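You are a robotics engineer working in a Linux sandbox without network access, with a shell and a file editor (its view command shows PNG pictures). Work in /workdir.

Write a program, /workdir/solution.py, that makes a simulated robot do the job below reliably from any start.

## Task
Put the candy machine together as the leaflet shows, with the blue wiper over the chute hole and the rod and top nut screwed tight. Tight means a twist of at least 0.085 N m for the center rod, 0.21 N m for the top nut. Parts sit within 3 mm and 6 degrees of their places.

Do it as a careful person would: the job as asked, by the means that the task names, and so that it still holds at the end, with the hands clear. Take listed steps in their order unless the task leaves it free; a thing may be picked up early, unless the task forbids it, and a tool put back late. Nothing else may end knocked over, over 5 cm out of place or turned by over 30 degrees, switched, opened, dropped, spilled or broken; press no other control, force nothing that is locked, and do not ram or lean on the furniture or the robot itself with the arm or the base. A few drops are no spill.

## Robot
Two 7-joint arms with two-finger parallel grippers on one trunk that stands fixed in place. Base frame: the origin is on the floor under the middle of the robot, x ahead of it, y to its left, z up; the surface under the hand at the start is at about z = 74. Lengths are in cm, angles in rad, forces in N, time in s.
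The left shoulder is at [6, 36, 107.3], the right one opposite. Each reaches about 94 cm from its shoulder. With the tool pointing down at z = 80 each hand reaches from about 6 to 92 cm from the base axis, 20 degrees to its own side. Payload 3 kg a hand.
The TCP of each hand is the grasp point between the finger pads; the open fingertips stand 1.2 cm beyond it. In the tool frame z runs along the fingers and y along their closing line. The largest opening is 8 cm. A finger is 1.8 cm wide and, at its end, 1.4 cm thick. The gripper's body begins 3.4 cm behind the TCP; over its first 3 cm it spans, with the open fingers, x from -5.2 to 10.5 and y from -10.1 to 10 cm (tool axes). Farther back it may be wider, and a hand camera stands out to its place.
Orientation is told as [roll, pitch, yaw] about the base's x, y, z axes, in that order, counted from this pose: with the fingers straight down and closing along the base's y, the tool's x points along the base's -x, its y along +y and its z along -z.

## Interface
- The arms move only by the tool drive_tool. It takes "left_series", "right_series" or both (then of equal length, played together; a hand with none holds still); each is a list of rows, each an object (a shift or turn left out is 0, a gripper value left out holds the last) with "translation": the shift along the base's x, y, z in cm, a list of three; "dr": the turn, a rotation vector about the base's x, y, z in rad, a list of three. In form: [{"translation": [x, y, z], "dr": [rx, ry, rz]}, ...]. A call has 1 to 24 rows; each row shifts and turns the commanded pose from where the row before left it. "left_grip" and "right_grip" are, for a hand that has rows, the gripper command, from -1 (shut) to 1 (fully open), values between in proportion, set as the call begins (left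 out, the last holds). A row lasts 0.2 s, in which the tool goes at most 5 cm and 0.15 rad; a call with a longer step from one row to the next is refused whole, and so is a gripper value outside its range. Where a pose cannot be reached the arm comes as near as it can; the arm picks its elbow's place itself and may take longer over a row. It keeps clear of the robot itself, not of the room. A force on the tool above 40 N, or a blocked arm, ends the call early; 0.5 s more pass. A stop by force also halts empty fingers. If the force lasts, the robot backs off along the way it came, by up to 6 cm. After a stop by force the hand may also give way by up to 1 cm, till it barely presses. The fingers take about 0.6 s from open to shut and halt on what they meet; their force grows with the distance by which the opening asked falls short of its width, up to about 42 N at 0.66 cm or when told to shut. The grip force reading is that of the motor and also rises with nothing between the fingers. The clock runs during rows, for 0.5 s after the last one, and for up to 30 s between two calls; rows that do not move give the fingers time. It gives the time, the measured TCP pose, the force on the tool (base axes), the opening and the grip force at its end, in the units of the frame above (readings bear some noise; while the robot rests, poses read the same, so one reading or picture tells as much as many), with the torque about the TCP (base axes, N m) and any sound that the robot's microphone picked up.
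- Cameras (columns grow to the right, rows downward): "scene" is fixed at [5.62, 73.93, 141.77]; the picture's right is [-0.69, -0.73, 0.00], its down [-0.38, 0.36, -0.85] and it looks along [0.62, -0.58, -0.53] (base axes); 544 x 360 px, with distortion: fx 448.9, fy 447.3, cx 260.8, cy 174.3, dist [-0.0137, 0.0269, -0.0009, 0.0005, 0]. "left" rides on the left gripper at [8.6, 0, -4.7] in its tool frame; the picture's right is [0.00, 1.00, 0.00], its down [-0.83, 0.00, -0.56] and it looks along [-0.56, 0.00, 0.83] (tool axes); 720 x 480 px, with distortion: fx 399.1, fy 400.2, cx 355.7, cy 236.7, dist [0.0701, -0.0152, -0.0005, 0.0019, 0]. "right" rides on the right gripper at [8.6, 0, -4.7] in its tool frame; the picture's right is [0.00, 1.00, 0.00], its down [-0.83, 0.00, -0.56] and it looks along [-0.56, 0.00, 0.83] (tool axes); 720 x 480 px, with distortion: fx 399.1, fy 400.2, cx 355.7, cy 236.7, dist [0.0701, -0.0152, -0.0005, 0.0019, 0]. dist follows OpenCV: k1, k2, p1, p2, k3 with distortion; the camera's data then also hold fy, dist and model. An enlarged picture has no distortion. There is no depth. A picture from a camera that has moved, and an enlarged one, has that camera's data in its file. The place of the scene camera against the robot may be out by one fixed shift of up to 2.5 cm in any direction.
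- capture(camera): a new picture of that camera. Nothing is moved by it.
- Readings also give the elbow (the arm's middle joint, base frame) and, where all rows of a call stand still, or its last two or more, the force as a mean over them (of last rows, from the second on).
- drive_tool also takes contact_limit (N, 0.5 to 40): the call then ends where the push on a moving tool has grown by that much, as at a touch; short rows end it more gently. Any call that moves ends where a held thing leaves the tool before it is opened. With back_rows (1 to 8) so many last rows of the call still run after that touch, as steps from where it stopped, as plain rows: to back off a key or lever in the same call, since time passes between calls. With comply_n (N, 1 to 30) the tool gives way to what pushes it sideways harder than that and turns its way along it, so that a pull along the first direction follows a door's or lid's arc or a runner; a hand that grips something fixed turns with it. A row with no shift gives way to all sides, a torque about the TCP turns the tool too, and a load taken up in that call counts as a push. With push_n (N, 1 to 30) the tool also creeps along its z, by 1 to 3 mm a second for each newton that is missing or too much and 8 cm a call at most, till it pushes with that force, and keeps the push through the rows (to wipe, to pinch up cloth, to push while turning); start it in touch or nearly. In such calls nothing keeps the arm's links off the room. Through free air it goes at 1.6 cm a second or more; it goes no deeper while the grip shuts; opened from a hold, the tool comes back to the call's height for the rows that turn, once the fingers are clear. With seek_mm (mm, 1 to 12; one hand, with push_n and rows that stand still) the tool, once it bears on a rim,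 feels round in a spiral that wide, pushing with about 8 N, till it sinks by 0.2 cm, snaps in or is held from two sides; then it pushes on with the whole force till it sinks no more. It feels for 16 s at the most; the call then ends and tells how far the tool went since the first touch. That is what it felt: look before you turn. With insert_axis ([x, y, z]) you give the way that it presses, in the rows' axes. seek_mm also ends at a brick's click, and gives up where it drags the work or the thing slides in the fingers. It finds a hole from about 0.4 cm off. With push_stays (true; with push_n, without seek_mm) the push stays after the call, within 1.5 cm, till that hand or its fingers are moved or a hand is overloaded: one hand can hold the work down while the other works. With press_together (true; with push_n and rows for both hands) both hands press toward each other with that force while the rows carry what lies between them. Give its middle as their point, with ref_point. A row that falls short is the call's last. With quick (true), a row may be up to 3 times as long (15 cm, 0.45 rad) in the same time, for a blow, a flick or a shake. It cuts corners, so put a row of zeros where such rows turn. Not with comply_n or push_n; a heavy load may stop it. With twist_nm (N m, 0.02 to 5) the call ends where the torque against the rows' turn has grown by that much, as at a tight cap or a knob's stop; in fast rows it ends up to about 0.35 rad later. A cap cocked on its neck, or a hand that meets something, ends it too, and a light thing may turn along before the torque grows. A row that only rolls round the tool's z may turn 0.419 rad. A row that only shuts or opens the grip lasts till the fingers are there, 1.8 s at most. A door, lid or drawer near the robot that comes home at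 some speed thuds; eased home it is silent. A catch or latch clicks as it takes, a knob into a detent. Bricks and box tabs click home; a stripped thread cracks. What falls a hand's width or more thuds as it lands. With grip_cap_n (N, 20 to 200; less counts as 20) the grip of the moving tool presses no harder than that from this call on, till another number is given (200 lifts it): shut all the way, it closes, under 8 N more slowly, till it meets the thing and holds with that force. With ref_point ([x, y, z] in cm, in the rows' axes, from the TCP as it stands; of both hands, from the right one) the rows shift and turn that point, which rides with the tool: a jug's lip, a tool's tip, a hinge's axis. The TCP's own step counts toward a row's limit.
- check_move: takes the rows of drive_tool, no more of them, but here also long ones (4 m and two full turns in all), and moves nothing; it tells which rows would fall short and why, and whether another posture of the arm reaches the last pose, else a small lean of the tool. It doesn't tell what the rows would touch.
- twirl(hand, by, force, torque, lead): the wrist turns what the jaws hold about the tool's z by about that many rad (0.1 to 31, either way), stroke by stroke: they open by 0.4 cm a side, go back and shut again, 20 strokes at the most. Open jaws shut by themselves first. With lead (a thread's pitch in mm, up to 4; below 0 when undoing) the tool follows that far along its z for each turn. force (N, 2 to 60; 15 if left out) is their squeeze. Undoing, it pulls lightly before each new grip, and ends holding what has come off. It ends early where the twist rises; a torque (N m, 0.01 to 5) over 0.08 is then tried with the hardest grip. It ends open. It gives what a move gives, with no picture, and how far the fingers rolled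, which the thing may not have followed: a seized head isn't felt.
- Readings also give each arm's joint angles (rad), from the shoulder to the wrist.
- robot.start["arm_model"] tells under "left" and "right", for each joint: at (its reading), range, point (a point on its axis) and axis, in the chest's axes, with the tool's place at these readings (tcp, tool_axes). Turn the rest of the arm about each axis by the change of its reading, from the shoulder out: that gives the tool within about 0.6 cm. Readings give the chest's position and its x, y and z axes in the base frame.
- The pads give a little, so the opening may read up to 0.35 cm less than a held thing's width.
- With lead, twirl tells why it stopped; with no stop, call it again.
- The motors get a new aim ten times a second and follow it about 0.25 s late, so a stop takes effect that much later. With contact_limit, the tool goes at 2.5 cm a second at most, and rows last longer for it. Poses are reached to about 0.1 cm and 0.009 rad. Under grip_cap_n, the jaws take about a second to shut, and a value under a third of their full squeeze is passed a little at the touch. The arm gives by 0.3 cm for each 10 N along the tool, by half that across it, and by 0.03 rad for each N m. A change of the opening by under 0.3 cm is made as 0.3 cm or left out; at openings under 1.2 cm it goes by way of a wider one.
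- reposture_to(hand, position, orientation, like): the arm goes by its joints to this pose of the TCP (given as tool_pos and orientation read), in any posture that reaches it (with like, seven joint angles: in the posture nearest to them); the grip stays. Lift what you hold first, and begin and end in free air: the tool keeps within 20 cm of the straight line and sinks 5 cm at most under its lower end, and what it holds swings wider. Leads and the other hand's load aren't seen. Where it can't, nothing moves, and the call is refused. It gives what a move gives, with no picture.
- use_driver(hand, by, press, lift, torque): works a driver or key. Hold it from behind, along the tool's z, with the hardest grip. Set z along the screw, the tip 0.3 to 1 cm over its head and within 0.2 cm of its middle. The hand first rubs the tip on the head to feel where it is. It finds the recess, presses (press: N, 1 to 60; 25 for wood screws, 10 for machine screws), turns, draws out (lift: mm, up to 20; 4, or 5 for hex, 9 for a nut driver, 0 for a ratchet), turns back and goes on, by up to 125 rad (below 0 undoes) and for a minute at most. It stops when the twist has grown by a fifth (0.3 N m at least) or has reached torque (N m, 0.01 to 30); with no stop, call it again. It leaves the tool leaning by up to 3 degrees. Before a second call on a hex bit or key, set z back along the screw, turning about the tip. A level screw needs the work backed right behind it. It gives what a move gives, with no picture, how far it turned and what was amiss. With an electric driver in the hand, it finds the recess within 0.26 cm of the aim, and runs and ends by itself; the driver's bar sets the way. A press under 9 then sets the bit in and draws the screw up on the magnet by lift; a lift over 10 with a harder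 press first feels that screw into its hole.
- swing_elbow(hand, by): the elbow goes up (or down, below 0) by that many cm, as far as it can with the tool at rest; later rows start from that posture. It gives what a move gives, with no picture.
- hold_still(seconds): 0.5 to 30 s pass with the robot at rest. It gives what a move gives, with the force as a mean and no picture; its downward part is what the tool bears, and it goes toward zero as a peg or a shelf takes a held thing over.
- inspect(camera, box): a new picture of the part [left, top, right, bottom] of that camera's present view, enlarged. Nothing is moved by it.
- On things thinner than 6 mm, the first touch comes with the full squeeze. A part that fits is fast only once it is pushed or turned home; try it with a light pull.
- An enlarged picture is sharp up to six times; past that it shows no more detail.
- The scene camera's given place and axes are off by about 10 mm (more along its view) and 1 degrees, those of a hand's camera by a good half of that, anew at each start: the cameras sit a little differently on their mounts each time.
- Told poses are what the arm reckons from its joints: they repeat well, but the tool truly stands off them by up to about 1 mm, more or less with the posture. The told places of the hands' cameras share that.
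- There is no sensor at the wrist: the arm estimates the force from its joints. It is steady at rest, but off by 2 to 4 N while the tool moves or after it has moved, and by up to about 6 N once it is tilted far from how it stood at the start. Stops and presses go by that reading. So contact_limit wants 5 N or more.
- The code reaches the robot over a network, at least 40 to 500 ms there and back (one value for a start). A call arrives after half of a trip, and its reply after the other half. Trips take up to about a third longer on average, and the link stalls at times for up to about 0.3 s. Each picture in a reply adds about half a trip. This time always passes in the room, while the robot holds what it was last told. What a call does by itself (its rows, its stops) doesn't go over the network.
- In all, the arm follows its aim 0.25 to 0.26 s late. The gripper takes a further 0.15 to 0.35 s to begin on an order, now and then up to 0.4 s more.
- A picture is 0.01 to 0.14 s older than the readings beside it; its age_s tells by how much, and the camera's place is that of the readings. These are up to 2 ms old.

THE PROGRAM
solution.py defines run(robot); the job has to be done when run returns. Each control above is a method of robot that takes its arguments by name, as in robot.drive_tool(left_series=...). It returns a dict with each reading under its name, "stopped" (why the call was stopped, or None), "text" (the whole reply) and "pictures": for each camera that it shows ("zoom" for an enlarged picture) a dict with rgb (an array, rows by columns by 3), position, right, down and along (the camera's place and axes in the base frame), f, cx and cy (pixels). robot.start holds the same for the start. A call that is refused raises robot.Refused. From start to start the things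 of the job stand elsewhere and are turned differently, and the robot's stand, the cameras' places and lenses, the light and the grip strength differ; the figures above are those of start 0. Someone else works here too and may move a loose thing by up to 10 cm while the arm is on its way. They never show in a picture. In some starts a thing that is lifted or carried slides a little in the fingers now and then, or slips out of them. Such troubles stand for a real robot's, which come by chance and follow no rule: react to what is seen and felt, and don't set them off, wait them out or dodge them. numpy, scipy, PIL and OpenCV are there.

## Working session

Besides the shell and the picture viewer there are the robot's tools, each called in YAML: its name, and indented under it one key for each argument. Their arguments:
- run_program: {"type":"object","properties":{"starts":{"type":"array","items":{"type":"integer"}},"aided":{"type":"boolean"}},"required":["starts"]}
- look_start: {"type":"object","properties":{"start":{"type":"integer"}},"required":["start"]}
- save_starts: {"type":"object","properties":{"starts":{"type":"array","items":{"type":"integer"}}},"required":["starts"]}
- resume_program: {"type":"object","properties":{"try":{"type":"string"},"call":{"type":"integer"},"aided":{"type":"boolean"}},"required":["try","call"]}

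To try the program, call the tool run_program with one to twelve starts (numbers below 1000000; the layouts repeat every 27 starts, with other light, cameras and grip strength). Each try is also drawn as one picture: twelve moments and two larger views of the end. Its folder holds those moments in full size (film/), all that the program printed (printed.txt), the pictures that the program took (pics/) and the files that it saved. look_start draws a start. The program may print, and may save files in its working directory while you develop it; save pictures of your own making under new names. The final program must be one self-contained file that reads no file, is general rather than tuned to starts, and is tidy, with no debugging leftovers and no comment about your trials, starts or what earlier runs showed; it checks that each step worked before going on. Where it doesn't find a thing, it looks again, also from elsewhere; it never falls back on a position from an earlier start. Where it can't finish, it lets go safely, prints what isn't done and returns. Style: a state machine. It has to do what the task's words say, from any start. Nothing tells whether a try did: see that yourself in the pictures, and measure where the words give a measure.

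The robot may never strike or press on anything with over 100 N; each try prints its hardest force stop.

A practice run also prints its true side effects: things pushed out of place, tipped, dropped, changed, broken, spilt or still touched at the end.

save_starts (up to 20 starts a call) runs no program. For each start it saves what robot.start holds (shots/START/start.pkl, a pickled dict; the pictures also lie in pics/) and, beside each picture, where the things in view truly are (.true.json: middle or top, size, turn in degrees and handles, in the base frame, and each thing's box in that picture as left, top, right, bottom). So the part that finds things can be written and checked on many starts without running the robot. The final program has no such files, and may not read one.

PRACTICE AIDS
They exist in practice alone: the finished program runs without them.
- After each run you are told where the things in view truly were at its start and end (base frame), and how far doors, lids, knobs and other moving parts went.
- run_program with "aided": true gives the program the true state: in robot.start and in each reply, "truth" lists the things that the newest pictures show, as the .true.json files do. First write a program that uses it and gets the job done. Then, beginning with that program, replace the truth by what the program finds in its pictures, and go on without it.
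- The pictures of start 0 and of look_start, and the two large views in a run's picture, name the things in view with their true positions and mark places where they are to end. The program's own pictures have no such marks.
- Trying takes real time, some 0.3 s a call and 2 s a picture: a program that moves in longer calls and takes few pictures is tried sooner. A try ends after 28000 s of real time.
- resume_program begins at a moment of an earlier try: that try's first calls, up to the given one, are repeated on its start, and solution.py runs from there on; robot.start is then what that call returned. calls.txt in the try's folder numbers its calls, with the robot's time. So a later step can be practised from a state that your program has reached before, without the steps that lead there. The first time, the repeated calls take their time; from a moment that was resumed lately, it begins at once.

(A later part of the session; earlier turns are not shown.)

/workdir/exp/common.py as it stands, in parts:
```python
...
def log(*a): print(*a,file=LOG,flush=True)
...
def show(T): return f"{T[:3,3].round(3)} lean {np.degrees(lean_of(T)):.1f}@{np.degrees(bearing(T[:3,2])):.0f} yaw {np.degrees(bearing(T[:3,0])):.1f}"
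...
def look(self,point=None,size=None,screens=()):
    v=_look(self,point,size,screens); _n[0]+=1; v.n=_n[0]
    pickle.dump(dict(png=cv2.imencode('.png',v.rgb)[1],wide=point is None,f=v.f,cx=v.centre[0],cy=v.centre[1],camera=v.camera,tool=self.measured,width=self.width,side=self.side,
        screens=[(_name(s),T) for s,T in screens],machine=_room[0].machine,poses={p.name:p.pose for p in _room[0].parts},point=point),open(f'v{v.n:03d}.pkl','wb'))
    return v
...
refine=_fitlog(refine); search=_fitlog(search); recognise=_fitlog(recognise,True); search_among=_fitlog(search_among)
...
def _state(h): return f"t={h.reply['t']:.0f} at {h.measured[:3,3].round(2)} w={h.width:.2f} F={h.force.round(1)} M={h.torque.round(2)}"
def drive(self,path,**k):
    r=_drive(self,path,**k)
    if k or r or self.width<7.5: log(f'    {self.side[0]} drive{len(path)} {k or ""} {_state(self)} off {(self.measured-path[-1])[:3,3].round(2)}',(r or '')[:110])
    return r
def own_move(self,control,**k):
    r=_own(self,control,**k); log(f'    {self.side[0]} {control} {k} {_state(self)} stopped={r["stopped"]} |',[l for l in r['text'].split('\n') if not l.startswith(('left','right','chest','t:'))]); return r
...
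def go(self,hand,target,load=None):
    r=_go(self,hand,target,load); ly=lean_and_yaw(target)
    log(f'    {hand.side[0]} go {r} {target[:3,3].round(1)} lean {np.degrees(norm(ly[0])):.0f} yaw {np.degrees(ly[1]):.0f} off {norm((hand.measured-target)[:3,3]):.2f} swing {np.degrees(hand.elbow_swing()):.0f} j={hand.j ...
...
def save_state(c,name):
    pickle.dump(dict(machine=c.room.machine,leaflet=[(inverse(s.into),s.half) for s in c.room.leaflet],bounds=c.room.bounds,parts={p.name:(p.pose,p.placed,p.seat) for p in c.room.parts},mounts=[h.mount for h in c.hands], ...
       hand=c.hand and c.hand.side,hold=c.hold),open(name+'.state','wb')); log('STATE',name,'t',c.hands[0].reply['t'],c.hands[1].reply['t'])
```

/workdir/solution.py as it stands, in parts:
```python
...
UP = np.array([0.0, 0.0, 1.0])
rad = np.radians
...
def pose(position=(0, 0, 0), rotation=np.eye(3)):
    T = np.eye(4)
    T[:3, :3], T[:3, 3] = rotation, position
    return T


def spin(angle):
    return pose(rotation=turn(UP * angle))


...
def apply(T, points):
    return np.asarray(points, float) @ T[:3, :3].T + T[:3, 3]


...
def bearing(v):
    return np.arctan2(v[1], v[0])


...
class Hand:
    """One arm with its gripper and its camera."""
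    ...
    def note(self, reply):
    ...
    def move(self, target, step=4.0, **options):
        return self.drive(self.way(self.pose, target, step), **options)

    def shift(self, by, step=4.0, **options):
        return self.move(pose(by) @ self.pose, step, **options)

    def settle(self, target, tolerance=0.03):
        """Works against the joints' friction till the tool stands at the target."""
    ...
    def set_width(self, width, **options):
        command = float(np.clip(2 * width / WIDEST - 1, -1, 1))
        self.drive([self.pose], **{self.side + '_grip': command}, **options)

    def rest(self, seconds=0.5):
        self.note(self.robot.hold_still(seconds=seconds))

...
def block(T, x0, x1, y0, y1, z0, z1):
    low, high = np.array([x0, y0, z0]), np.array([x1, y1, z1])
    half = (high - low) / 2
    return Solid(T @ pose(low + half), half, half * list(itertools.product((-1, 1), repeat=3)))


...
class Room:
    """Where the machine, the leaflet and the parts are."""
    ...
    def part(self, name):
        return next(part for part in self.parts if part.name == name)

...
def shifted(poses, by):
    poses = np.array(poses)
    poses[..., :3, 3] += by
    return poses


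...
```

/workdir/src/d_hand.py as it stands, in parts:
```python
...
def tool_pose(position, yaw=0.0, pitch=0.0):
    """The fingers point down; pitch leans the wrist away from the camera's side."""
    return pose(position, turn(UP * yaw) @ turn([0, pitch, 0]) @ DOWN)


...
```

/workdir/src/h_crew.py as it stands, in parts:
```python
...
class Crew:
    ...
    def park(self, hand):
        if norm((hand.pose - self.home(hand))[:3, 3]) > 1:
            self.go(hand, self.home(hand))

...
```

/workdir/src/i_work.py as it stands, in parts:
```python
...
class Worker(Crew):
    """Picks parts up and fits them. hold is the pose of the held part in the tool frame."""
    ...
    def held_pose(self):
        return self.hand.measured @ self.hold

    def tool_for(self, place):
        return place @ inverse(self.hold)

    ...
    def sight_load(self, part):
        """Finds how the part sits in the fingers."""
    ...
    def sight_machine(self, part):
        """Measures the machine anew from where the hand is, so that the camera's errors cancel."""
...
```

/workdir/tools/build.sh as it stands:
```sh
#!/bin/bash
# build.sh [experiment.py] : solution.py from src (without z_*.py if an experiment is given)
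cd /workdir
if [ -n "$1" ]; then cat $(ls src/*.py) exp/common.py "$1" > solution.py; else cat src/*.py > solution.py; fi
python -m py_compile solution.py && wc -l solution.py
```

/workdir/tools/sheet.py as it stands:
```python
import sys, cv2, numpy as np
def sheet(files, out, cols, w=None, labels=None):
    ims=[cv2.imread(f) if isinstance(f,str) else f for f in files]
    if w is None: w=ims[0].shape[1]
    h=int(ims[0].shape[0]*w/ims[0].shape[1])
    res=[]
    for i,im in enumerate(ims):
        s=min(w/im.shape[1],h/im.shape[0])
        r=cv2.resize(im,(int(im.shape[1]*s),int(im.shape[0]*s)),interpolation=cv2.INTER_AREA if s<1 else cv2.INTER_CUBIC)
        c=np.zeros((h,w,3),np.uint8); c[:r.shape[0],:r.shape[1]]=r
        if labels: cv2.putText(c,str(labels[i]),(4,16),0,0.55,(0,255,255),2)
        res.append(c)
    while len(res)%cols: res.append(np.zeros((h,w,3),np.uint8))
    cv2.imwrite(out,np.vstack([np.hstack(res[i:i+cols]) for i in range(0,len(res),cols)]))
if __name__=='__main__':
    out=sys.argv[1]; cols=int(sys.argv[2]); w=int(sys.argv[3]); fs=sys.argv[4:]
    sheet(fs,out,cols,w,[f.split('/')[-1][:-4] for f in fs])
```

```bash
cd /workdir; cut -c1-230 runs/011_start14/log.txt | sed -n '/STATE survey/,$p'; grep -E "recognise|refine machine|search" runs/011_start14/log.txt | head -14 | cut -c1-200
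```

```text
STATE survey t 134.7 167.1
pick gear
    l drive1 {'left_grip': 0.0} t=173 at [ 40.83  34.   112.12] w=4.00 F=[0.2 1.4 1.3] M=[-0.12 -0.12  0.15] off [-0.16  0.   -0.17] 
    r drive1 {'right_grip': 0.0} t=175 at [ 77.08 -15.55  90.62] w=4.00 F=[-0.6 -0.1 -1.8] M=[ 0.   -0.12  0.13] off [-0.14 -0.06  0.01] 
    r drive13  t=178 at [ 40.81 -33.99 112.24] w=4.00 F=[ 0.2 -0.2  0. ] M=[ 0.04 -0.01  0.06] off [-0.18  0.01 -0.05] 
    r go True [ 41.  -34.  112.3] lean 11 yaw 25 off 0.19 swing 1 j=[ 0.1 -0.5  0.   2.4 -0.1  1.4 -0.3]
    l drive19  t=183 at [ 58.36 -17.8   82.78] w=4.00 F=[ 1.6 -0.2  1.8] M=[0.07 0.34 0.08] off [-0.24 -0.01 -0.18] 
    l swing_elbow {'by': 20} t=184 at [ 58.38 -17.76  82.74] w=4.00 F=[ 1.3 -0.2 -0.4] M=[0.14 0.22 0.06] stopped=None | []
    l drive1  t=184 at [ 58.57 -17.78  82.99] w=4.00 F=[ 1.  -0.4  1.7] M=[0.07 0.21 0.  ] off [-0.03  0.01  0.03] 
    l go True [ 58.6 -17.8  83. ] lean 1 yaw -98 off 0.05 swing 16 j=[ 0.6  1.   0.3  1.2 -0.3  1.  -0.8]
  refine gear v[25] s=0.84 [ 58.489 -17.746  73.976] lean 0.5@-102 yaw 21.4 d [-0.03   0.032  0.121] r [ 0.5 -0.6 -0.1] (0.2s)
    l drive12 {'contact_limit': 7.0} t=189 at [ 58.52 -17.81  77.05] w=4.00 F=[ 1.2 -0.8  2.6] M=[0.06 0.03 0.14] off [ 0.04 -0.04 -0.03] 
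    l drive1 {'left_grip': -1.0, 'grip_cap_n': 40} t=190 at [ 58.53 -17.8   77.04] w=2.15 F=[ 1.3 -0.6  2.8] M=[0.02 0.05 0.13] off [ 0.05 -0.03 -0.04] 
    l drive7 {'contact_limit': 15} t=192 at [ 58.53 -17.73  79.6 ] w=2.15 F=[ 1.  -0.4  0.2] M=[ 0.14  0.13 -0.14] off [0.05 0.04 0.02] 
    l drive3  t=193 at [ 58.46 -17.78  83.55] w=2.15 F=[ 0.9 -1.  -0.7] M=[ 0.26  0.15 -0.05] off [-0.02 -0.01 -0.03] 
  search gear v[26] s=0.85 [ 58.485 -17.77   80.498] lean 0.4@-106 yaw 21.3 d [ 0.042 -0.045  0.022] r [-0.1 -0.1 -0.1] (0.5s)
carry gear
    l drive13  t=198 at [74.   10.27 94.49] w=2.15 F=[ 0.9 -1.  -1.1] M=[0.18 0.09 0.1 ] off [0.07 0.02 0.06] 
    l go True [73.9 10.2 94.4] lean 0 yaw -120 off 0.09 swing 13 j=[ 0.1  0.7  0.3  1.4 -0.2  1.1 -1.6]
  search gear v[27] s=0.79 [73.985 10.226 91.431] lean 0.1@147 yaw 0.5 d [0.001 0.009 0.003] r [-0.   0.1  0.4] (0.5s)
  refine machine v[28, 29] s=0.69 [74.041 10.24  74.018] lean 0.1@-121 yaw -179.9 d [ 0.111 -0.007  0.136] r [ 0.1 -0.   0.2] (0.3s)
seat [74.036 10.231 81.018] lean 0.1@-121 yaw 0.1
lower gear
    l drive4  t=204 at [73.98 10.13 91.07] w=2.15 F=[1.6 0.9 1. ] M=[0.   0.09 0.17] off [-0.05 -0.09  0.  ] 
    l drive5 {'contact_limit': 7.0} t=205 at [74.08 10.17 89.28] w=2.15 F=[2.6 0.2 0.9] M=[0.03 0.21 0.14] off [ 0.05 -0.05  0.01] 
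    l drive1  t=206 at [74.07 10.17 89.23] w=2.15 F=[ 1.9 -0.2  0.7] M=[0.06 0.09 0.16] off [ 0.04 -0.05 -0.04] 
    l drive1  t=207 at [74.07 10.17 89.23] w=2.15 F=[ 1.7 -0.4  0.6] M=[0.08 0.1  0.14] off [ 0.06 -0.08 -0.06] 
    l drive1  t=207 at [73.98 10.25 89.34] w=2.15 F=[-0.1 -0.5 -0.2] M=[ 0.17 -0.09  0.04] off [-0.01 -0.03  0.03] 
    l drive1  t=208 at [74.04 10.2  89.26] w=2.15 F=[ 0.6  0.7 -0.3] M=[-0.02  0.02  0.04] off [ 0.02 -0.06 -0.01] 
    l drive8 {'contact_limit': 7.0} t=210 at [74.02 10.19 88.46] w=2.15 F=[1.2 0.3 0.8] M=[ 0.06 -0.05  0.17] off [ 0.   -0.07 -0.01] 
    l drive14 {'contact_limit': 7.0} t=214 at [74.03 10.23 84.27] w=2.15 F=[1.3 1.3 2.5] M=[-0.17 -0.03  0.15] off [ 0.01 -0.03 -0.  ] 
    l drive15 {'contact_limit': 7.0} t=217 at [74.04 10.23 84.07] w=2.15 F=[1.1 0.  1.8] M=[ 0.13 -0.07  0.13] off [ 0.02 -0.03  0.5 ] stopped in row 14 (left hand): the force on the tool changed by as much as was asked; the comma
depth 0.0029715082289385464
let_go gear
    l drive1 {'left_grip': -0.19999999999999996} t=218 at [74.04 10.23 84.06] w=3.25 F=[ 1.3 -0.4  1.3] M=[ 0.12 -0.04  0.12] off [ 0.    0.   -0.01] 
    l drive6  t=220 at [74.05 10.22 90.01] w=3.25 F=[ 1.3 -0.7 -0.3] M=[ 0.09  0.2  -0.14] off [-0.01 -0.   -0.06] 
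check_seat gear
  refine gear v[30] s=0.86 [74.057 10.27  81.034] lean 0.0@-109 yaw -0.4 d [0.011 0.031 0.012] r [ 0.   0.1 -0.3] (0.2s)
rel [-0.127 -0.023  7.152] lean 0.0@71 yaw 179.7
STATE gear t 220.7 178.1
pick wheel
    l drive1 {'left_grip': 0.375} t=222 at [74.05 10.2  90.01] w=5.54 F=[ 1.2 -0.8 -0.2] M=[ 0.08  0.18 -0.13] off [-0.01 -0.02 -0.06] 
    r drive1 {'right_grip': 0.375} t=223 at [ 40.85 -33.97 112.23] w=5.50 F=[-0.2 -1.   0.8] M=[0.05 0.06 0.16] off [-0.14  0.03 -0.06] 
    l drive10  t=227 at [60.95 -4.94 83.12] w=5.54 F=[ 2.4 -0.1  0.3] M=[0.05 0.29 0.14] off [-0.03  0.03 -0.07] 
    l go True [61.  -5.  83.2] lean 15 yaw -94 off 0.08 swing 8 j=[ 0.6  0.7  0.1  1.7 -0.5  0.8 -0.6]
  refine wheel v[31] s=0.93 [62.529 -5.021 74.8  ] lean 10.5@-179 yaw 10.8 d [-0.035  0.041  0.164] r [ 0.2 -0.   0.2] (0.2s)
    l drive12 {'contact_limit': 7.0} t=231 at [62.02 -4.97 77.41] w=5.54 F=[1.1 0.8 1. ] M=[-0.19  0.19  0.09] off [-0.02  0.06 -0.04] 
    l drive1 {'left_grip': -1.0, 'grip_cap_n': 40} t=232 at [62.02 -4.97 77.4 ] w=3.59 F=[1.  1.2 1.1] M=[-0.2   0.21  0.1 ] off [-0.02  0.06 -0.05] 
    l drive7 {'contact_limit': 15} t=234 at [62.01 -4.99 79.89] w=3.59 F=[ 1.4  1.3 -0.2] M=[-0.06  0.17 -0.06] off [-0.03  0.04 -0.06] 
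    l drive3  t=235 at [62.04 -4.9  83.88] w=3.59 F=[ 0.7  0.6 -0.4] M=[ 0.06  0.16 -0.09] off [ 0.    0.13 -0.07] 
  search wheel v[32] s=0.88 [62.517 -5.023 81.263] lean 10.5@179 yaw 11.0 d [-0.032 -0.043  0.003] r [-0.3  0.   0.1] (0.4s)
carry wheel
    l drive20  t=241 at [73.87 10.21 93.88] w=3.59 F=[ 1.6 -0.2 -0.2] M=[-0.02  0.19  0.01] off [ 0.02 -0.02 -0.15] 
    l go True [73.8 10.2 94. ] lean 10 yaw 14 off 0.16 swing 1 j=[ 0.4  0.8 -0.   1.2  0.1  1.3  0.5]
  search wheel v[33] s=0.73 [73.901 10.212 91.278] lean 0.6@-3 yaw 119.6 d [-0.025 -0.004 -0.012] r [-0.   0.7  0.1] (0.4s)
  refine machine v[34, 35] s=0.67 [73.934 10.193 73.98 ] lean 0.1@56 yaw -179.8 d [ 0.004 -0.054  0.098] r [-0.   0.   0.2] (0.2s)
seat [73.939 10.2   81.78 ] lean 0.1@56 yaw 119.8
lower wheel
    l drive4  t=247 at [73.9  10.19 90.5 ] w=3.59 F=[ 1.1 -1.   0.4] M=[0.17 0.15 0.2 ] off [ 0.05  0.01 -0.14] 
    l drive10 {'contact_limit': 7.0} t=249 at [73.88 10.16 86.66] w=3.59 F=[0.3 0.  0.4] M=[0.14 0.09 0.08] off [ 0.03 -0.02 -0.08] 
    l drive1  t=250 at [73.88 10.16 86.64] w=3.59 F=[0.2 0.  0.2] M=[0.15 0.07 0.09] off [ 0.03 -0.02 -0.1 ] 
    l drive1  t=251 at [73.88 10.16 86.64] w=3.59 F=[0.4 0.  0.4] M=[0.14 0.1  0.09] off [ 0.05 -0.03 -0.16] 
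    l drive1  t=252 at [73.91 10.16 86.75] w=3.59 F=[ 0.5 -0.7  0.2] M=[ 0.18  0.13 -0.01] off [ 0.1  -0.05 -0.11] 
    l drive1  t=252 at [73.84 10.26 86.76] w=3.59 F=[0.4 1.  0.5] M=[0.   0.04 0.03] off [ 0.06  0.04 -0.1 ] 
    l drive1  t=253 at [73.76 10.17 86.72] w=3.59 F=[0.8 1.1 0.4] M=[0.04 0.09 0.04] off [-0.02 -0.   -0.13] 
    l drive1  t=254 at [73.83 10.18 86.72] w=3.59 F=[ 1.2  0.2 -0.3] M=[0.06 0.1  0.01] off [-0.01  0.   -0.14] 
    l drive8 {'contact_limit': 7.0} t=256 at [73.8  10.15 85.94] w=3.59 F=[2.1 0.4 0.6] M=[-0.07  0.21  0.14] off [-0.04 -0.03 -0.12] 
    l drive5 {'contact_limit': 7.0} t=258 at [73.85 10.14 84.71] w=3.59 F=[0.4 1.  0.9] M=[-0.05  0.09  0.11] off [ 0.01 -0.04 -0.05] 
    l drive15 {'contact_limit': 7.0} t=261 at [73.88 10.19 84.47] w=3.58 F=[1.1 0.7 2.6] M=[-0.04  0.15  0.12] off [0.04 0.01 0.41] stopped in row 12 (left hand): the force on the tool changed by as much as was asked; the commande
depth 0.028564029617854203
let_go wheel
    l drive1 {'left_grip': 0.17500000000000004} t=262 at [73.88 10.2  84.46] w=4.67 F=[1.2 0.8 2.2] M=[-0.05  0.14  0.11] off [ 0.    0.01 -0.01] 
    l drive7  t=264 at [73.84 10.17 90.47] w=4.67 F=[0.  0.1 0.2] M=[-0.04  0.03 -0.05] off [-0.03 -0.04  0.  ] 
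check_seat wheel
  refine wheel v[36] s=0.92 [73.918 10.189 81.851] lean 0.4@15 yaw 120.5 d [-0.057 -0.022  0.042] r [-0.1  0.5  0.5] (0.2s)
rel [0.012 0.058 7.969] lean 0.4@-165 yaw -59.5
STATE wheel t 264.8 223.3
pick wiper
    l drive1 {'left_grip': 0.10000000000000009} t=266 at [73.84 10.17 90.48] w=4.38 F=[-0.1  0.2  0.4] M=[-0.06  0.02 -0.04] off [-0.03 -0.04  0.01] 
    r drive1 {'right_grip': 0.10000000000000009} t=268 at [ 40.86 -33.96 112.26] w=4.40 F=[ 0.4 -1.3 -0.1] M=[0.03 0.23 0.03] off [-0.13  0.04 -0.03] 
    l drive13  t=271 at [ 40.97  33.92 112.26] w=4.38 F=[ 1.7 -1.3 -0.4] M=[ 0.23  0.14 -0.02] off [-0.02 -0.08 -0.03] 
    l go True [ 41.   34.  112.3] lean 11 yaw -25 off 0.09 swing 3 j=[ 0.2 -0.5 -0.1  2.4 -0.1  1.4 -0.3]
    r drive12  t=274 at [ 59.71 -27.75  82.39] w=4.40 F=[1.2 0.1 0.3] M=[-0.02  0.08  0.3 ] off [-0.19 -0.02 -0.09] 
    r go True [ 59.9 -27.7  82.5] lean 5 yaw 9 off 0.21 swing 2 j=[ 0.1  0.4  0.1  2.2 -0.2  0.6  0.1]
  refine wiper v[37] s=0.92 [ 60.568 -28.167  74.372] lean 16.4@178 yaw 25.3 d [-0.032 -0.016 -0.013] r [ 0.4  0.4 -0.4] (0.1s)
    r drive13 {'contact_limit': 7.0} t=279 at [ 59.73 -28.12  76.43] w=4.40 F=[ 1.5  0.4 -0.6] M=[-0.18  0.14  0.21] off [-0.22  0.02 -0.05] 
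    r drive1 {'right_grip': -1.0, 'grip_cap_n': 40} t=280 at [ 59.73 -28.16  76.4 ] w=2.49 F=[ 1.1  0.3 -0.4] M=[-0.17  0.09  0.23] off [-0.22 -0.02 -0.08] 
    r drive7 {'contact_limit': 15} t=282 at [ 59.75 -28.16  78.89] w=2.49 F=[ 2.  -0.7 -1.4] M=[-0.12  0.28  0.  ] off [-0.2  -0.02 -0.09] 
    r drive3  t=284 at [ 59.68 -28.16  82.94] w=2.49 F=[-0.3 -0.9 -2.1] M=[-0.08 -0.04 -0.12] off [-0.27 -0.02 -0.04] 
  search wiper v[38] s=0.91 [ 60.494 -28.15   80.954] lean 16.4@176 yaw 25.2 d [-0.046  0.039  0.071] r [-0.3  0.1 -0.1] (0.3s)
carry wiper
    r drive26  t=292 at [73.82 10.19 93.39] w=2.49 F=[1.9 1.1 1.1] M=[-0.16  0.23  0.03] off [-0.3   0.   -0.12] 
    r swing_elbow {'by': 20} t=293 at [73.87 10.14 93.43] w=2.49 F=[2.2 1.3 1.2] M=[-0.16  0.47 -0.04] stopped=None | []
    r drive1  t=293 at [74.06 10.19 93.54] w=2.49 F=[1.4 0.9 0.4] M=[-0.16  0.34 -0.1 ] off [-0.06  0.    0.03] 
    r go True [74.1 10.2 93.5] lean 20 yaw 165 off 0.07 swing 17 j=[ 0.5  1.   0.2  1.  -0.6  1.  -2. ]
  search wiper v[39] s=0.87 [73.864 10.219 91.404] lean 0.4@52 yaw -179.7 d [ 0.001 -0.014  0.003] r [-0.2 -0.1  0.1] (0.3s)
  refine machine v[40, 41] s=0.84 [73.993 10.178 74.06 ] lean 0.0@137 yaw -180.0 d [ 0.063 -0.069  0.178] r [-0. -0.  0.] (0.2s)
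seat [73.988 10.183 84.26 ] lean 0.0@137 yaw -180.0
lower wiper
    r drive4  t=299 at [74.12 10.15 90.15] w=2.49 F=[ 0.4 -0.2 -0.1] M=[0.01 0.14 0.24] off [-0.06  0.02 -0.04] 
    r drive5 {'contact_limit': 7.0} t=300 at [74.14 10.18 88.44] w=2.49 F=[ 0.3 -0.6 -0.6] M=[0.03 0.04 0.31] off [-0.04  0.05  0.05] 
    r drive1  t=301 at [74.15 10.16 88.39] w=2.49 F=[ 0.5 -0.7 -0.7] M=[0.03 0.05 0.27] off [-0.03  0.03  0.  ] 
    r drive1  t=302 at [74.15 10.16 88.39] w=2.49 F=[ 0.6 -0.5 -0.6] M=[0.   0.03 0.27] off [-0.05  0.04  0.01] 
    r drive1  t=303 at [74.15 10.16 88.39] w=2.49 F=[ 0.5 -0.6 -0.7] M=[0.03 0.05 0.25] off [-0.07  0.06  0.01] 
    r drive1  t=303 at [74.22 10.05 88.4 ] w=2.49 F=[ 0.8 -0.3 -0.5] M=[-0.04  0.05  0.19] off [-0.02 -0.04  0.02] 
    r drive1  t=304 at [74.15 10.16 88.4 ] w=2.49 F=[ 1.   0.1 -1.1] M=[-0.09  0.02  0.19] off [-0.07  0.02  0.03] 
    r drive1  t=305 at [74.15 10.16 88.4 ] w=2.49 F=[ 1.  -0.1 -1.1] M=[-0.05  0.    0.2 ] off [-0.09  0.04  0.03] 
    r drive1  t=306 at [74.23 10.07 88.42] w=2.49 F=[ 0.8  0.1 -0.7] M=[-0.05  0.06  0.22] off [-0.03 -0.03  0.06] 
    r drive8 {'contact_limit': 7.0} t=308 at [74.2  10.11 87.54] w=2.49 F=[ 0.3  0.5 -0.6] M=[-0.01  0.    0.24] off [-0.06  0.01 -0.02] 
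    r drive4 {'contact_limit': 7.0} t=309 at [74.22 10.11 86.58] w=2.49 F=[-1.2  0.6 -1.2] M=[-0.11 -0.17  0.19] off [-0.04  0.01 -0.02] 
    r drive15 {'contact_limit': 7.0} t=312 at [74.23 10.15 86.4 ] w=2.49 F=[0.1 0.7 0. ] M=[-0.09 -0.06  0.11] off [-0.03  0.05  0.5 ] stopped in row 13 (right hand): the force on the tool changed by as much as was asked; the comm
depth 0.013288021870579314
let_go wiper
    r drive1 {'right_grip': -0.09999999999999998} t=314 at [74.17 10.09 86.4 ] w=3.59 F=[ 0.3  0.8 -0.9] M=[-0.15 -0.03 -0.01] off [-0.06 -0.06  0.  ] 
    r drive6  t=315 at [74.13 10.09 92.39] w=3.59 F=[ 0.4 -0.5 -1.4] M=[0.03 0.04 0.09] off [-0.11 -0.09 -0.01] 
check_seat wiper
  refine wiper v[42] s=0.83 [73.93  10.193 84.152] lean 0.1@-65 yaw -179.1 d [-0.103 -0.006 -0.122] r [0.1 0.1 0.6] (0.1s)
rel [ 0.001  0.054 10.269] lean 0.1@116 yaw 1.0
STATE wiper t 271.4 316.3
pick rod
    l drive1 {'left_grip': -0.19999999999999996} t=318 at [ 40.98  33.93 112.29] w=3.18 F=[ 1.5  0.1 -1. ] M=[0.03 0.2  0.01] off [-0.01 -0.07  0.  ] 
    r drive1 {'right_grip': -0.19999999999999996} t=319 at [74.13 10.1  92.37] w=3.19 F=[ 0.2 -0.5 -1.2] M=[0.06 0.03 0.08] off [-0.11 -0.08 -0.03] 
    r drive19  t=324 at [ 77.33 -27.79  88.87] w=3.19 F=[ 1.2 -1.   1. ] M=[0.06 0.19 0.15] off [-0.05 -0.08  0.04] 
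    r go True [ 77.4 -27.7  88.8] lean 20 yaw 60 off 0.10 swing 2 j=[ 0.2  0.9 -0.1  1.2 -0.2  1.3 -0.8]
  refine rod v[43] s=0.82 [ 77.362 -27.728  74.89 ] lean 0.1@178 yaw -0.3 d [-0.053 -0.01  -0.041] r [-0.  0. -0.] (0.1s)
    r drive13 {'contact_limit': 7.0} t=328 at [ 77.39 -27.81  82.88] w=3.19 F=[ 0.2 -1.1  2.9] M=[ 0.13 -0.01  0.2 ] off [ 0.05 -0.08  0.09] 
    r drive1 {'right_grip': -1.0, 'grip_cap_n': 40} t=329 at [ 77.39 -27.8   82.9 ] w=1.35 F=[ 0.2 -0.7  3.1] M=[ 0.08 -0.04  0.15] off [ 0.05 -0.07  0.11] 
    r drive7 {'contact_limit': 15} t=331 at [ 77.4  -27.82  85.36] w=1.34 F=[-0.2 -0.8  0.5] M=[ 0.03  0.05 -0.02] off [ 0.06 -0.09  0.07] 
    r drive3  t=332 at [ 77.4  -27.84  89.34] w=1.34 F=[-0.3 -2.  -1. ] M=[ 0.05  0.05 -0.11] off [ 0.06 -0.11  0.05] 
  search rod v[44] s=0.91 [ 77.532 -27.698  81.272] lean 0.6@-147 yaw -4.9 d [ 0.15   0.04  -0.088] r [ 0.4 -0.3 -4.6] (0.2s)
carry rod
    r drive22  t=339 at [74.08 10.2  99.51] w=1.34 F=[-0.3  0.  -2.1] M=[-0.14  0.09  0.  ] off [ 0.06 -0.05  0.05] 
    r swing_elbow {'by': 20} t=340 at [74.17 10.21 99.56] w=1.34 F=[ 0.5  0.5 -1.6] M=[-0.15  0.13  0.15] stopped=None | []
    r drive1  t=341 at [74.02 10.2  99.42] w=1.34 F=[ 1.2  0.4 -1.4] M=[-0.06  0.12  0.2 ] off [-0.   -0.05 -0.04] 
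    r go True [74.  10.2 99.5] lean 20 yaw -175 off 0.06 swing 2 j=[ 0.6  0.8 -0.   1.1 -0.2  0.9 -2.5]
  search rod v[45] s=0.87 [73.923 10.177 91.332] lean 0.2@69 yaw 118.4 d [0.02  0.003 0.001] r [ 0.  -0.1 -1.5] (0.3s)
  refine machine v[46, 47] s=0.82 [73.993 10.192 74.066] lean 0.0@-114 yaw 179.7 d [ 0.062 -0.055  0.184] r [ 0.  -0.  -0.3] (0.2s)
seat [73.99  10.187 85.966] lean 0.0@-114 yaw 119.7
STATE rodhover t 317.5 344.6
  search machine v[3] s=0.67 [73.887 10.294 73.882] lean 0.5@-22 yaw -179.8 d [-1.113  0.544 -0.118] r [0.2 0.5 4. ] (0.6s)
  refine machine v[3, 4] s=0.65 [73.93  10.247 73.882] lean 0.3@-5 yaw 180.0 d [ 0.043 -0.047  0.   ] r [ 0.   0.3 -0.3] (0.1s)
  search other v[5, 6, 7, 8] s=0.70 [84.922 10.883 73.964] lean 0.3@-45 yaw -179.4 d [0.491 0.641 0.081] r [0.2 0.2 0.6] (1.0s)
  recognise wiper v[9, 10] s=0.91 [ 60.6   -28.151  74.385] lean 16.8@177 yaw 25.9  (1.7s)
  recognise lid v[11, 12] s=0.91 [74.452 25.725 74.747] lean 0.3@-50 yaw -5.5  (0.7s)
  recognise globe v[13, 14] s=0.64 [72.928 49.829 74.695] lean 0.0@-31 yaw -1.1  (5.4s)
  recognise dish v[15, 16] s=0.80 [58.778 28.326 74.52 ] lean 19.3@169 yaw -12.4  (3.0s)
  recognise wheel v[17, 18] s=0.80 [62.564 -5.061 74.636] lean 10.5@180 yaw 10.6  (6.5s)
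  recognise gear v[19, 20] s=0.76 [ 58.519 -17.778  73.855] lean 0.5@-0 yaw 21.5  (8.1s)
  recognise rod v[21, 22] s=0.80 [ 77.416 -27.718  74.931] lean 0.2@-176 yaw -0.3  (4.7s)
  recognise nut v[23, 24] s=0.93 [ 79.769 -14.456  74.91 ] lean 0.5@54 yaw 5.5  (5.0s)
  search gear v[26] s=0.85 [ 58.485 -17.77   80.498] lean 0.4@-106 yaw 21.3 d [ 0.042 -0.045  0.022] r [-0.1 -0.1 -0.1] (0.5s)
  search gear v[27] s=0.79 [73.985 10.226 91.431] lean 0.1@147 yaw 0.5 d [0.001 0.009 0.003] r [-0.   0.1  0.4] (0.5s)
  refine machine v[28, 29] s=0.69 [74.041 10.24  74.018] lean 0.1@-121 yaw -179.9 d [ 0.111 -0.007  0.136] r [ 0.1 -0.   0.2] (0.3s)
```

View /workdir/runs/011_start14/film.png

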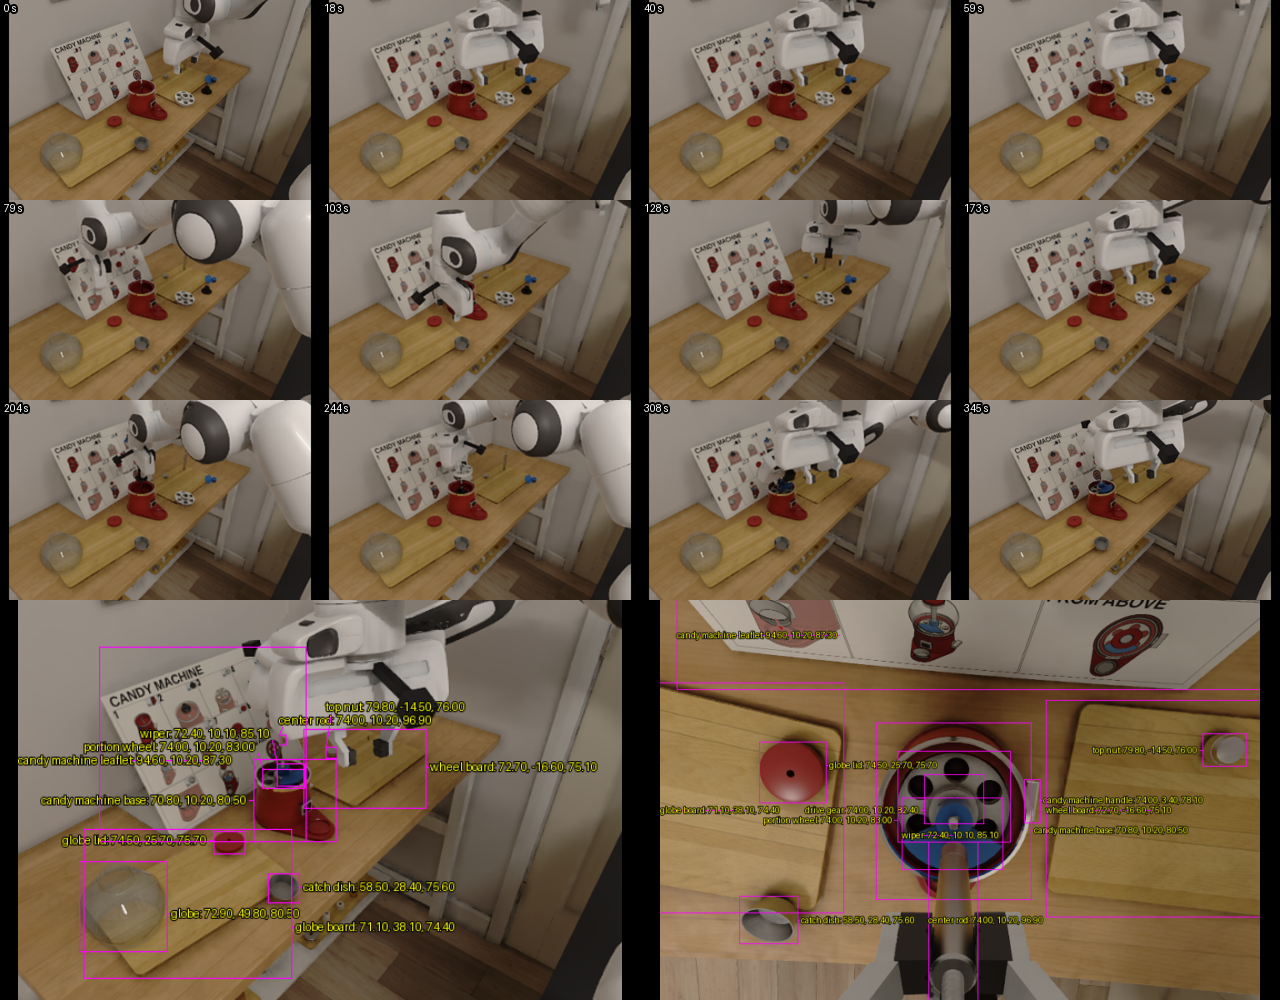

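```bash
cd /workdir
cat >> exp/common.py <<'E'
def resume(robot):
    import base64
    S=pickle.loads(base64.b64decode(STATE)); c=Worker.__new__(Worker); c.robot=robot; c.room=Room(); _room[0]=c.room; c.hands=[]
    r=robot.hold_still(seconds=0.5)
    for k,side in enumerate(('left','right')):
        h=Hand.__new__(Hand); h.robot=robot; h.side=side; h.shoulder=S['shoulder'][k]; h.mount=S['mounts'][k]; h.lens=S['lens'][k]; h.middle_yaw=rad(-45 if k==0 else 45); h.note(r); h.pose=h.measured; c.hands.append(h)
    c.room.machine=S['machine']; c.room.bounds=S['bounds']
    c.room.leaflet=[block(T,*np.c_[-half,half].ravel()) for T,half in S['leaflet']]
    for p in c.room.parts: p.pose,p.placed,p.seat=S['parts'][p.name]
    c.hand={'left':c.hands[0],'right':c.hands[1],None:None}[S['hand']]; c.hold=S['hold']
    return c
E
cat > tools/resume.sh <<'E'
#!/bin/bash
cd /workdir; tools/build.sh $1; echo "STATE='$(base64 -w0 $2)'" >> solution.py
E
chmod +x tools/resume.sh
cat > exp/e5.py <<'E'
def about(c,axis_point,angle,n,drop=0):
    h=c.hand
    return [pose(axis_point-UP*drop*k/n)@spin(angle*k/n)@pose(-axis_point)@h.pose for k in range(1,n+1)]
def seerod(c,p):
    v=c.hand.look(apply(p.pose,[0,0,4]),10); f=refine(p.shape,p.pose,[v],(0.4,0.3,0.15,0.08),(0.1,0.1,0.5,0.03,0.03,0.001)); p.pose=f.pose
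def run(robot):
    c=resume(robot); p=c.room.part('rod'); h=c.hand
    seat=c.sight_machine(p); seat=pose(seat[:3,3]+11.9*UP)@spin(bearing(c.held_pose()[:3,0]))
    h.move(c.tool_for(shifted(seat,1.5*UP)),0.5); h.settle(c.tool_for(shifted(seat,1.5*UP)))
    h.shift(-1.7*UP,0.05,contact_limit=5); log('contact at',show(c.held_pose())); h.rest(); log(_state(h))
    c.sight_load(p)
    ax=c.held_pose()[:3,3]
    for k in range(4):
        h.drive(about(c,ax,-0.6,5,0.0),push_n=4,insert_axis=[0,0,-1]); h.pose=h.measured; log(show(c.held_pose()), h.reply['text'][-300:] if k==0 else '')
    c.sight_load(p)
    h.set_width(2.4); seerod(c,p)
    save_state(c,'engaged')
E
tools/resume.sh exp/e5.py runs/011_start14/rodhover.state; tail -3 runs/011_start14/calls.txt
```

```text
1602 solution.py
266 343.6 s inspect
267 344.6 s hold_still
268 344.7 s inspect
```

resume_program:
  try: "011_start14"
  call: 268

```text
start 14: the program ran to its end; ended at 367 s after 20 calls; force stops 0; side effects: none; picture: runs/012_start14/film.png
truly, at the start (base frame, cm): drive gear middle [58.5, -17.8, 75.4], turned 171.0 degrees; portion wheel middle [62.3, -5.1, 76.0], turned 160.0 degrees; wiper middle [61.7, -27.5, 75.6], turned 114.0 degrees; globe middle [72.9, 49.8, 80.5], turned -85.0 degrees; globe lid middle [74.5, 25.7, 75.7], turned 125.0 degrees; catch dish middle [58.5, 28.4, 75.6], turned 105.0 degrees; center rod middle [77.4, -27.7, 80.3], turned -2.0 degrees; top nut middle [79.8, -14.4, 76.0], turned 135.0 degrees; candy machine base middle [70.8, 10.2, 80.5], turned -90.0 degrees; candy machine handle middle [74.0, 3.4, 78.1], turned to -720.0 degrees (shut -720.0, open 720.0); wheel board middle [72.7, -16.5, 75.1], turned -92.0 degrees; globe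 board middle [71.1, 38.1, 74.4], turned -99.0 degrees
truly, at the end (base frame, cm): drive gear middle [74.0, 10.1, 82.4], turned 150.0 degrees; portion wheel middle [74.0, 10.2, 83.0], turned -90.0 degrees; wiper middle [72.4, 10.1, 85.1], turned -89.0 degrees; globe middle [72.9, 49.8, 80.5], turned -85.0 degrees; globe lid middle [74.5, 25.7, 75.7], turned 125.0 degrees; catch dish middle [58.5, 28.4, 75.6], turned 105.0 degrees; center rod middle [74.0, 10.2, 92.0], turned 76.0 degrees; top nut middle [79.8, -14.5, 76.0], turned 135.0 degrees; candy machine base middle [70.8, 10.2, 80.5], turned -90.0 degrees; candy machine handle middle [74.0, 3.3, 78.1], turned to -720.0 degrees (shut -720.0, open 720.0); candy machine leaflet middle [94.6, 10.2, 87.3], turned -90.0 degrees; wheel board middle [72.7, -16.6, 75.1], turned -92.0 degrees; globe board middle [71.1, 38.1, 74.4], turned -99.0 degrees
truly, parts that move: candy machine handle turns from -720 (shut) to 720 (open) degrees: -720 at the start, -720 to -720 on the way, -720 at the end
```

```bash
cd /workdir; cut -c1-330 runs/012_start14/log.txt; python tools/sheet.py /tmp/a.png 3 600 runs/012_start14/k00{1,2,3,4,5}*.jpg
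```

```text
  refine machine v[1, 2] s=0.81 [74.008 10.21  74.029] lean 0.0@-172 yaw 179.6 d [ 0.078 -0.037  0.147] r [ 0.  -0.  -0.4] (0.2s)
    r drive8  t=350 at [74.06 10.21 95.46] w=1.34 F=[ 2.1  0.8 -2.6] M=[-0.16  0.16  0.26] off [-0.04  0.   -0.05] 
    r drive1  t=351 at [74.07 10.22 95.5 ] w=1.34 F=[ 2.2  0.9 -2.8] M=[-0.19  0.18  0.24] off [-0.03  0.01 -0.01] 
    r drive35 {'contact_limit': 5} t=356 at [74.1  10.2  94.62] w=1.34 F=[ 0.7 -0.2 -3.1] M=[-0.16  0.07  0.21] off [ 0.   -0.01  0.81] stopped in row 19 (right hand): the force on the tool changed by as much as was asked; the commanded pose now 
contact at [74.056 10.227 86.542] lean 0.4@-149 yaw 118.5
t=357 at [74.1  10.2  94.62] w=1.34 F=[ 0.7 -0.4 -3.5] M=[-0.19  0.08  0.19]
  search rod v[3] s=0.90 [73.997 10.21  86.513] lean 0.1@-45 yaw 117.6 d [-0.058 -0.016 -0.029] r [-0.1  0.4 -0.9] (0.3s)
    r drive5 {'push_n': 4, 'insert_axis': [0, 0, -1]} t=360 at [74.07 10.15 94.61] w=1.34 F=[1.2 0.2 1.9] M=[-0.24  0.45  0.11] off [-0.01  0.01 -0.01] 
[74.002 10.22  86.503] lean 0.1@-113 yaw 82.9 t_grip_force: 31.9
right_joint angles: [0.735, 1.047, -0.155, 0.819, -0.218, 1.152, -1.873]
right_elbow: [30.22, -15.92, 116.09]
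right joints allow a turn about the tool's z of: [4.189, -1.92]
chest position: [-0.03, 0.0, 107.29]
chest axes: [[1.0, 0.0, 0.0001], [0.0, 1.0, 0.0], [-0.0001, 0.0, 1.0]]
    r drive5 {'push_n': 4, 'insert_axis': [0, 0, -1]} t=361 at [74.03 10.1  94.62] w=1.34 F=[8.1 5.5 2.1] M=[-0.18  0.18  0.  ] off [ 0.01 -0.02  0.01] 
[73.99  10.209 86.513] lean 0.4@-119 yaw 72.3 
    r drive5 {'push_n': 4, 'insert_axis': [0, 0, -1]} t=361 at [74.02 10.05 94.64] w=1.34 F=[9.5 5.5 3. ] M=[-0.27  0.24 -0.03] off [ 0.06 -0.05  0.02] 
[73.991 10.182 86.533] lean 0.5@-117 yaw 71.4 
    r drive5 {'push_n': 4, 'insert_axis': [0, 0, -1]} t=362 at [73.98  9.99 94.65] w=1.34 F=[11.   5.4  3.8] M=[-0.1   0.3   0.02] off [ 0.05 -0.08  0.01] 
[73.974 10.145 86.544] lean 0.7@-123 yaw 70.3 
  search rod v[4] s=0.87 [73.954 10.148 86.515] lean 0.7@-120 yaw 74.2 d [-0.02   0.013 -0.029] r [-0.   0.   3.9] (0.3s)
    r drive1 {'right_grip': -0.4} t=365 at [73.98  9.96 94.66] w=2.44 F=[ 0.   1.9 -0.6] M=[-0.18  0.16  0.03] off [ 0.   -0.03  0.01] 
  refine rod v[5] s=0.90 [73.99  10.185 86.508] lean 0.2@-75 yaw 74.2 d [ 0.036  0.037 -0.007] r [-0.4  0.4 -0. ] (0.0s)
STATE engaged t 345.8 366.4
```

View /tmp/a.png

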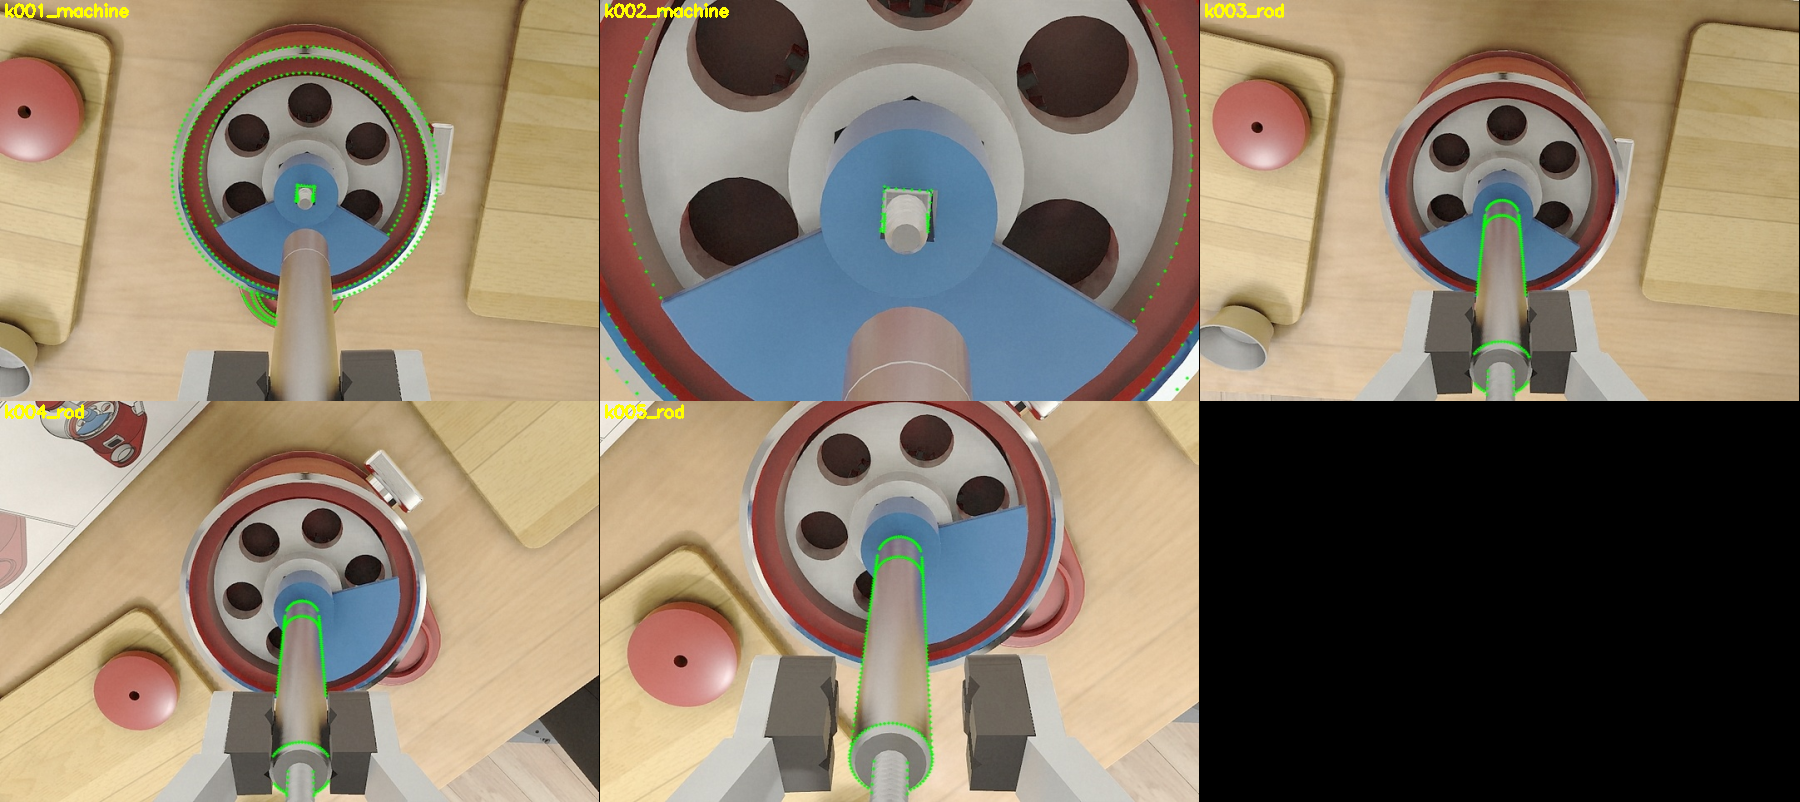

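```bash
cd /workdir; tail -2 runs/012_start14/calls.txt; cat > exp/e6.py <<'E'
def seerod(c,p):
    v=c.hand.look(apply(p.pose,[0,0,4]),10); f=refine(p.shape,p.pose,[v],(0.4,0.3,0.15,0.08),(0.1,0.1,0.5,0.03,0.03,0.001)); p.pose=f.pose
def run(robot):
    c=resume(robot); p=c.room.part('rod'); c.hand.shift(6*UP); c.park(c.hand)
    h=c.hand=c.hands[0]; h.set_width(3)
    T=tool_pose(apply(p.pose,8.0*UP),rad(-60))
    c.go(h,shifted(T,6*UP)); seerod(c,p); T=tool_pose(apply(p.pose,8.0*UP),rad(-60)); h.move(T,0.5,contact_limit=7); h.settle(T); seerod(c,p)
    save_state(c,'ready')
    for by in (6.28,12.5,12.5,12.5):
        r=h.own_move('twirl',by=by,force=15,lead=1.0,torque=0.07); log(r['text'][:400]); log([k for k in r if not k.startswith(('left_','right_'))]); seerod(c,p)
    save_state(c,'turned')
E
tools/resume.sh exp/e6.py runs/012_start14/engaged.state
```

```text
287 366.4 s hold_still
288 366.5 s inspect
1596 solution.py
```

resume_program:
  try: "012_start14"
  call: 288

```text
start 14: the program ran to its end; ended at 401 s after 31 calls; force stops 0; side effects: none; picture: runs/013_start14/film.png
truly, at the start (base frame, cm): drive gear middle [58.5, -17.8, 75.4], turned 171.0 degrees; portion wheel middle [62.3, -5.1, 76.0], turned 160.0 degrees; wiper middle [61.7, -27.5, 75.6], turned 114.0 degrees; globe middle [72.9, 49.8, 80.5], turned -85.0 degrees; globe lid middle [74.5, 25.7, 75.7], turned 125.0 degrees; catch dish middle [58.5, 28.4, 75.6], turned 105.0 degrees; center rod middle [77.4, -27.7, 80.3], turned -2.0 degrees; top nut middle [79.8, -14.4, 76.0], turned 135.0 degrees; candy machine base middle [70.8, 10.2, 80.5], turned -90.0 degrees; candy machine handle middle [74.0, 3.4, 78.1], turned to -720.0 degrees (shut -720.0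, open 720.0); wheel board middle [72.7, -16.5, 75.1], turned -92.0 degrees; globe board middle [71.1, 38.1, 74.4], turned -99.0 degrees
truly, at the end (base frame, cm): drive gear middle [74.0, 10.0, 82.4], turned 148.0 degrees; portion wheel middle [74.1, 10.0, 83.0], turned -93.0 degrees; wiper middle [72.4, 9.9, 85.1], turned -86.0 degrees; globe middle [72.9, 49.8, 80.5], turned -85.0 degrees; globe lid middle [74.5, 25.7, 75.7], turned 125.0 degrees; catch dish middle [58.5, 28.4, 75.6], turned 105.0 degrees; center rod middle [84.3, -3.8, 74.7], turned -1.0 degrees; top nut middle [79.8, -14.5, 76.0], turned 135.0 degrees; candy machine base middle [70.8, 10.1, 80.5], turned -91.0 degrees; candy machine leaflet middle [94.6, 10.2, 87.3], turned -90.0 degrees; wheel board middle [72.7, -16.6, 75.1], turned -92.0 degrees; globe board middle [71.1, 38.1, 74.4], turned -99.0 degrees
truly, parts that move: candy machine handle turns from -720 (shut) to 720 (open) degrees: -720 at the start, -720 to -720 on the way, -720 at the end
```

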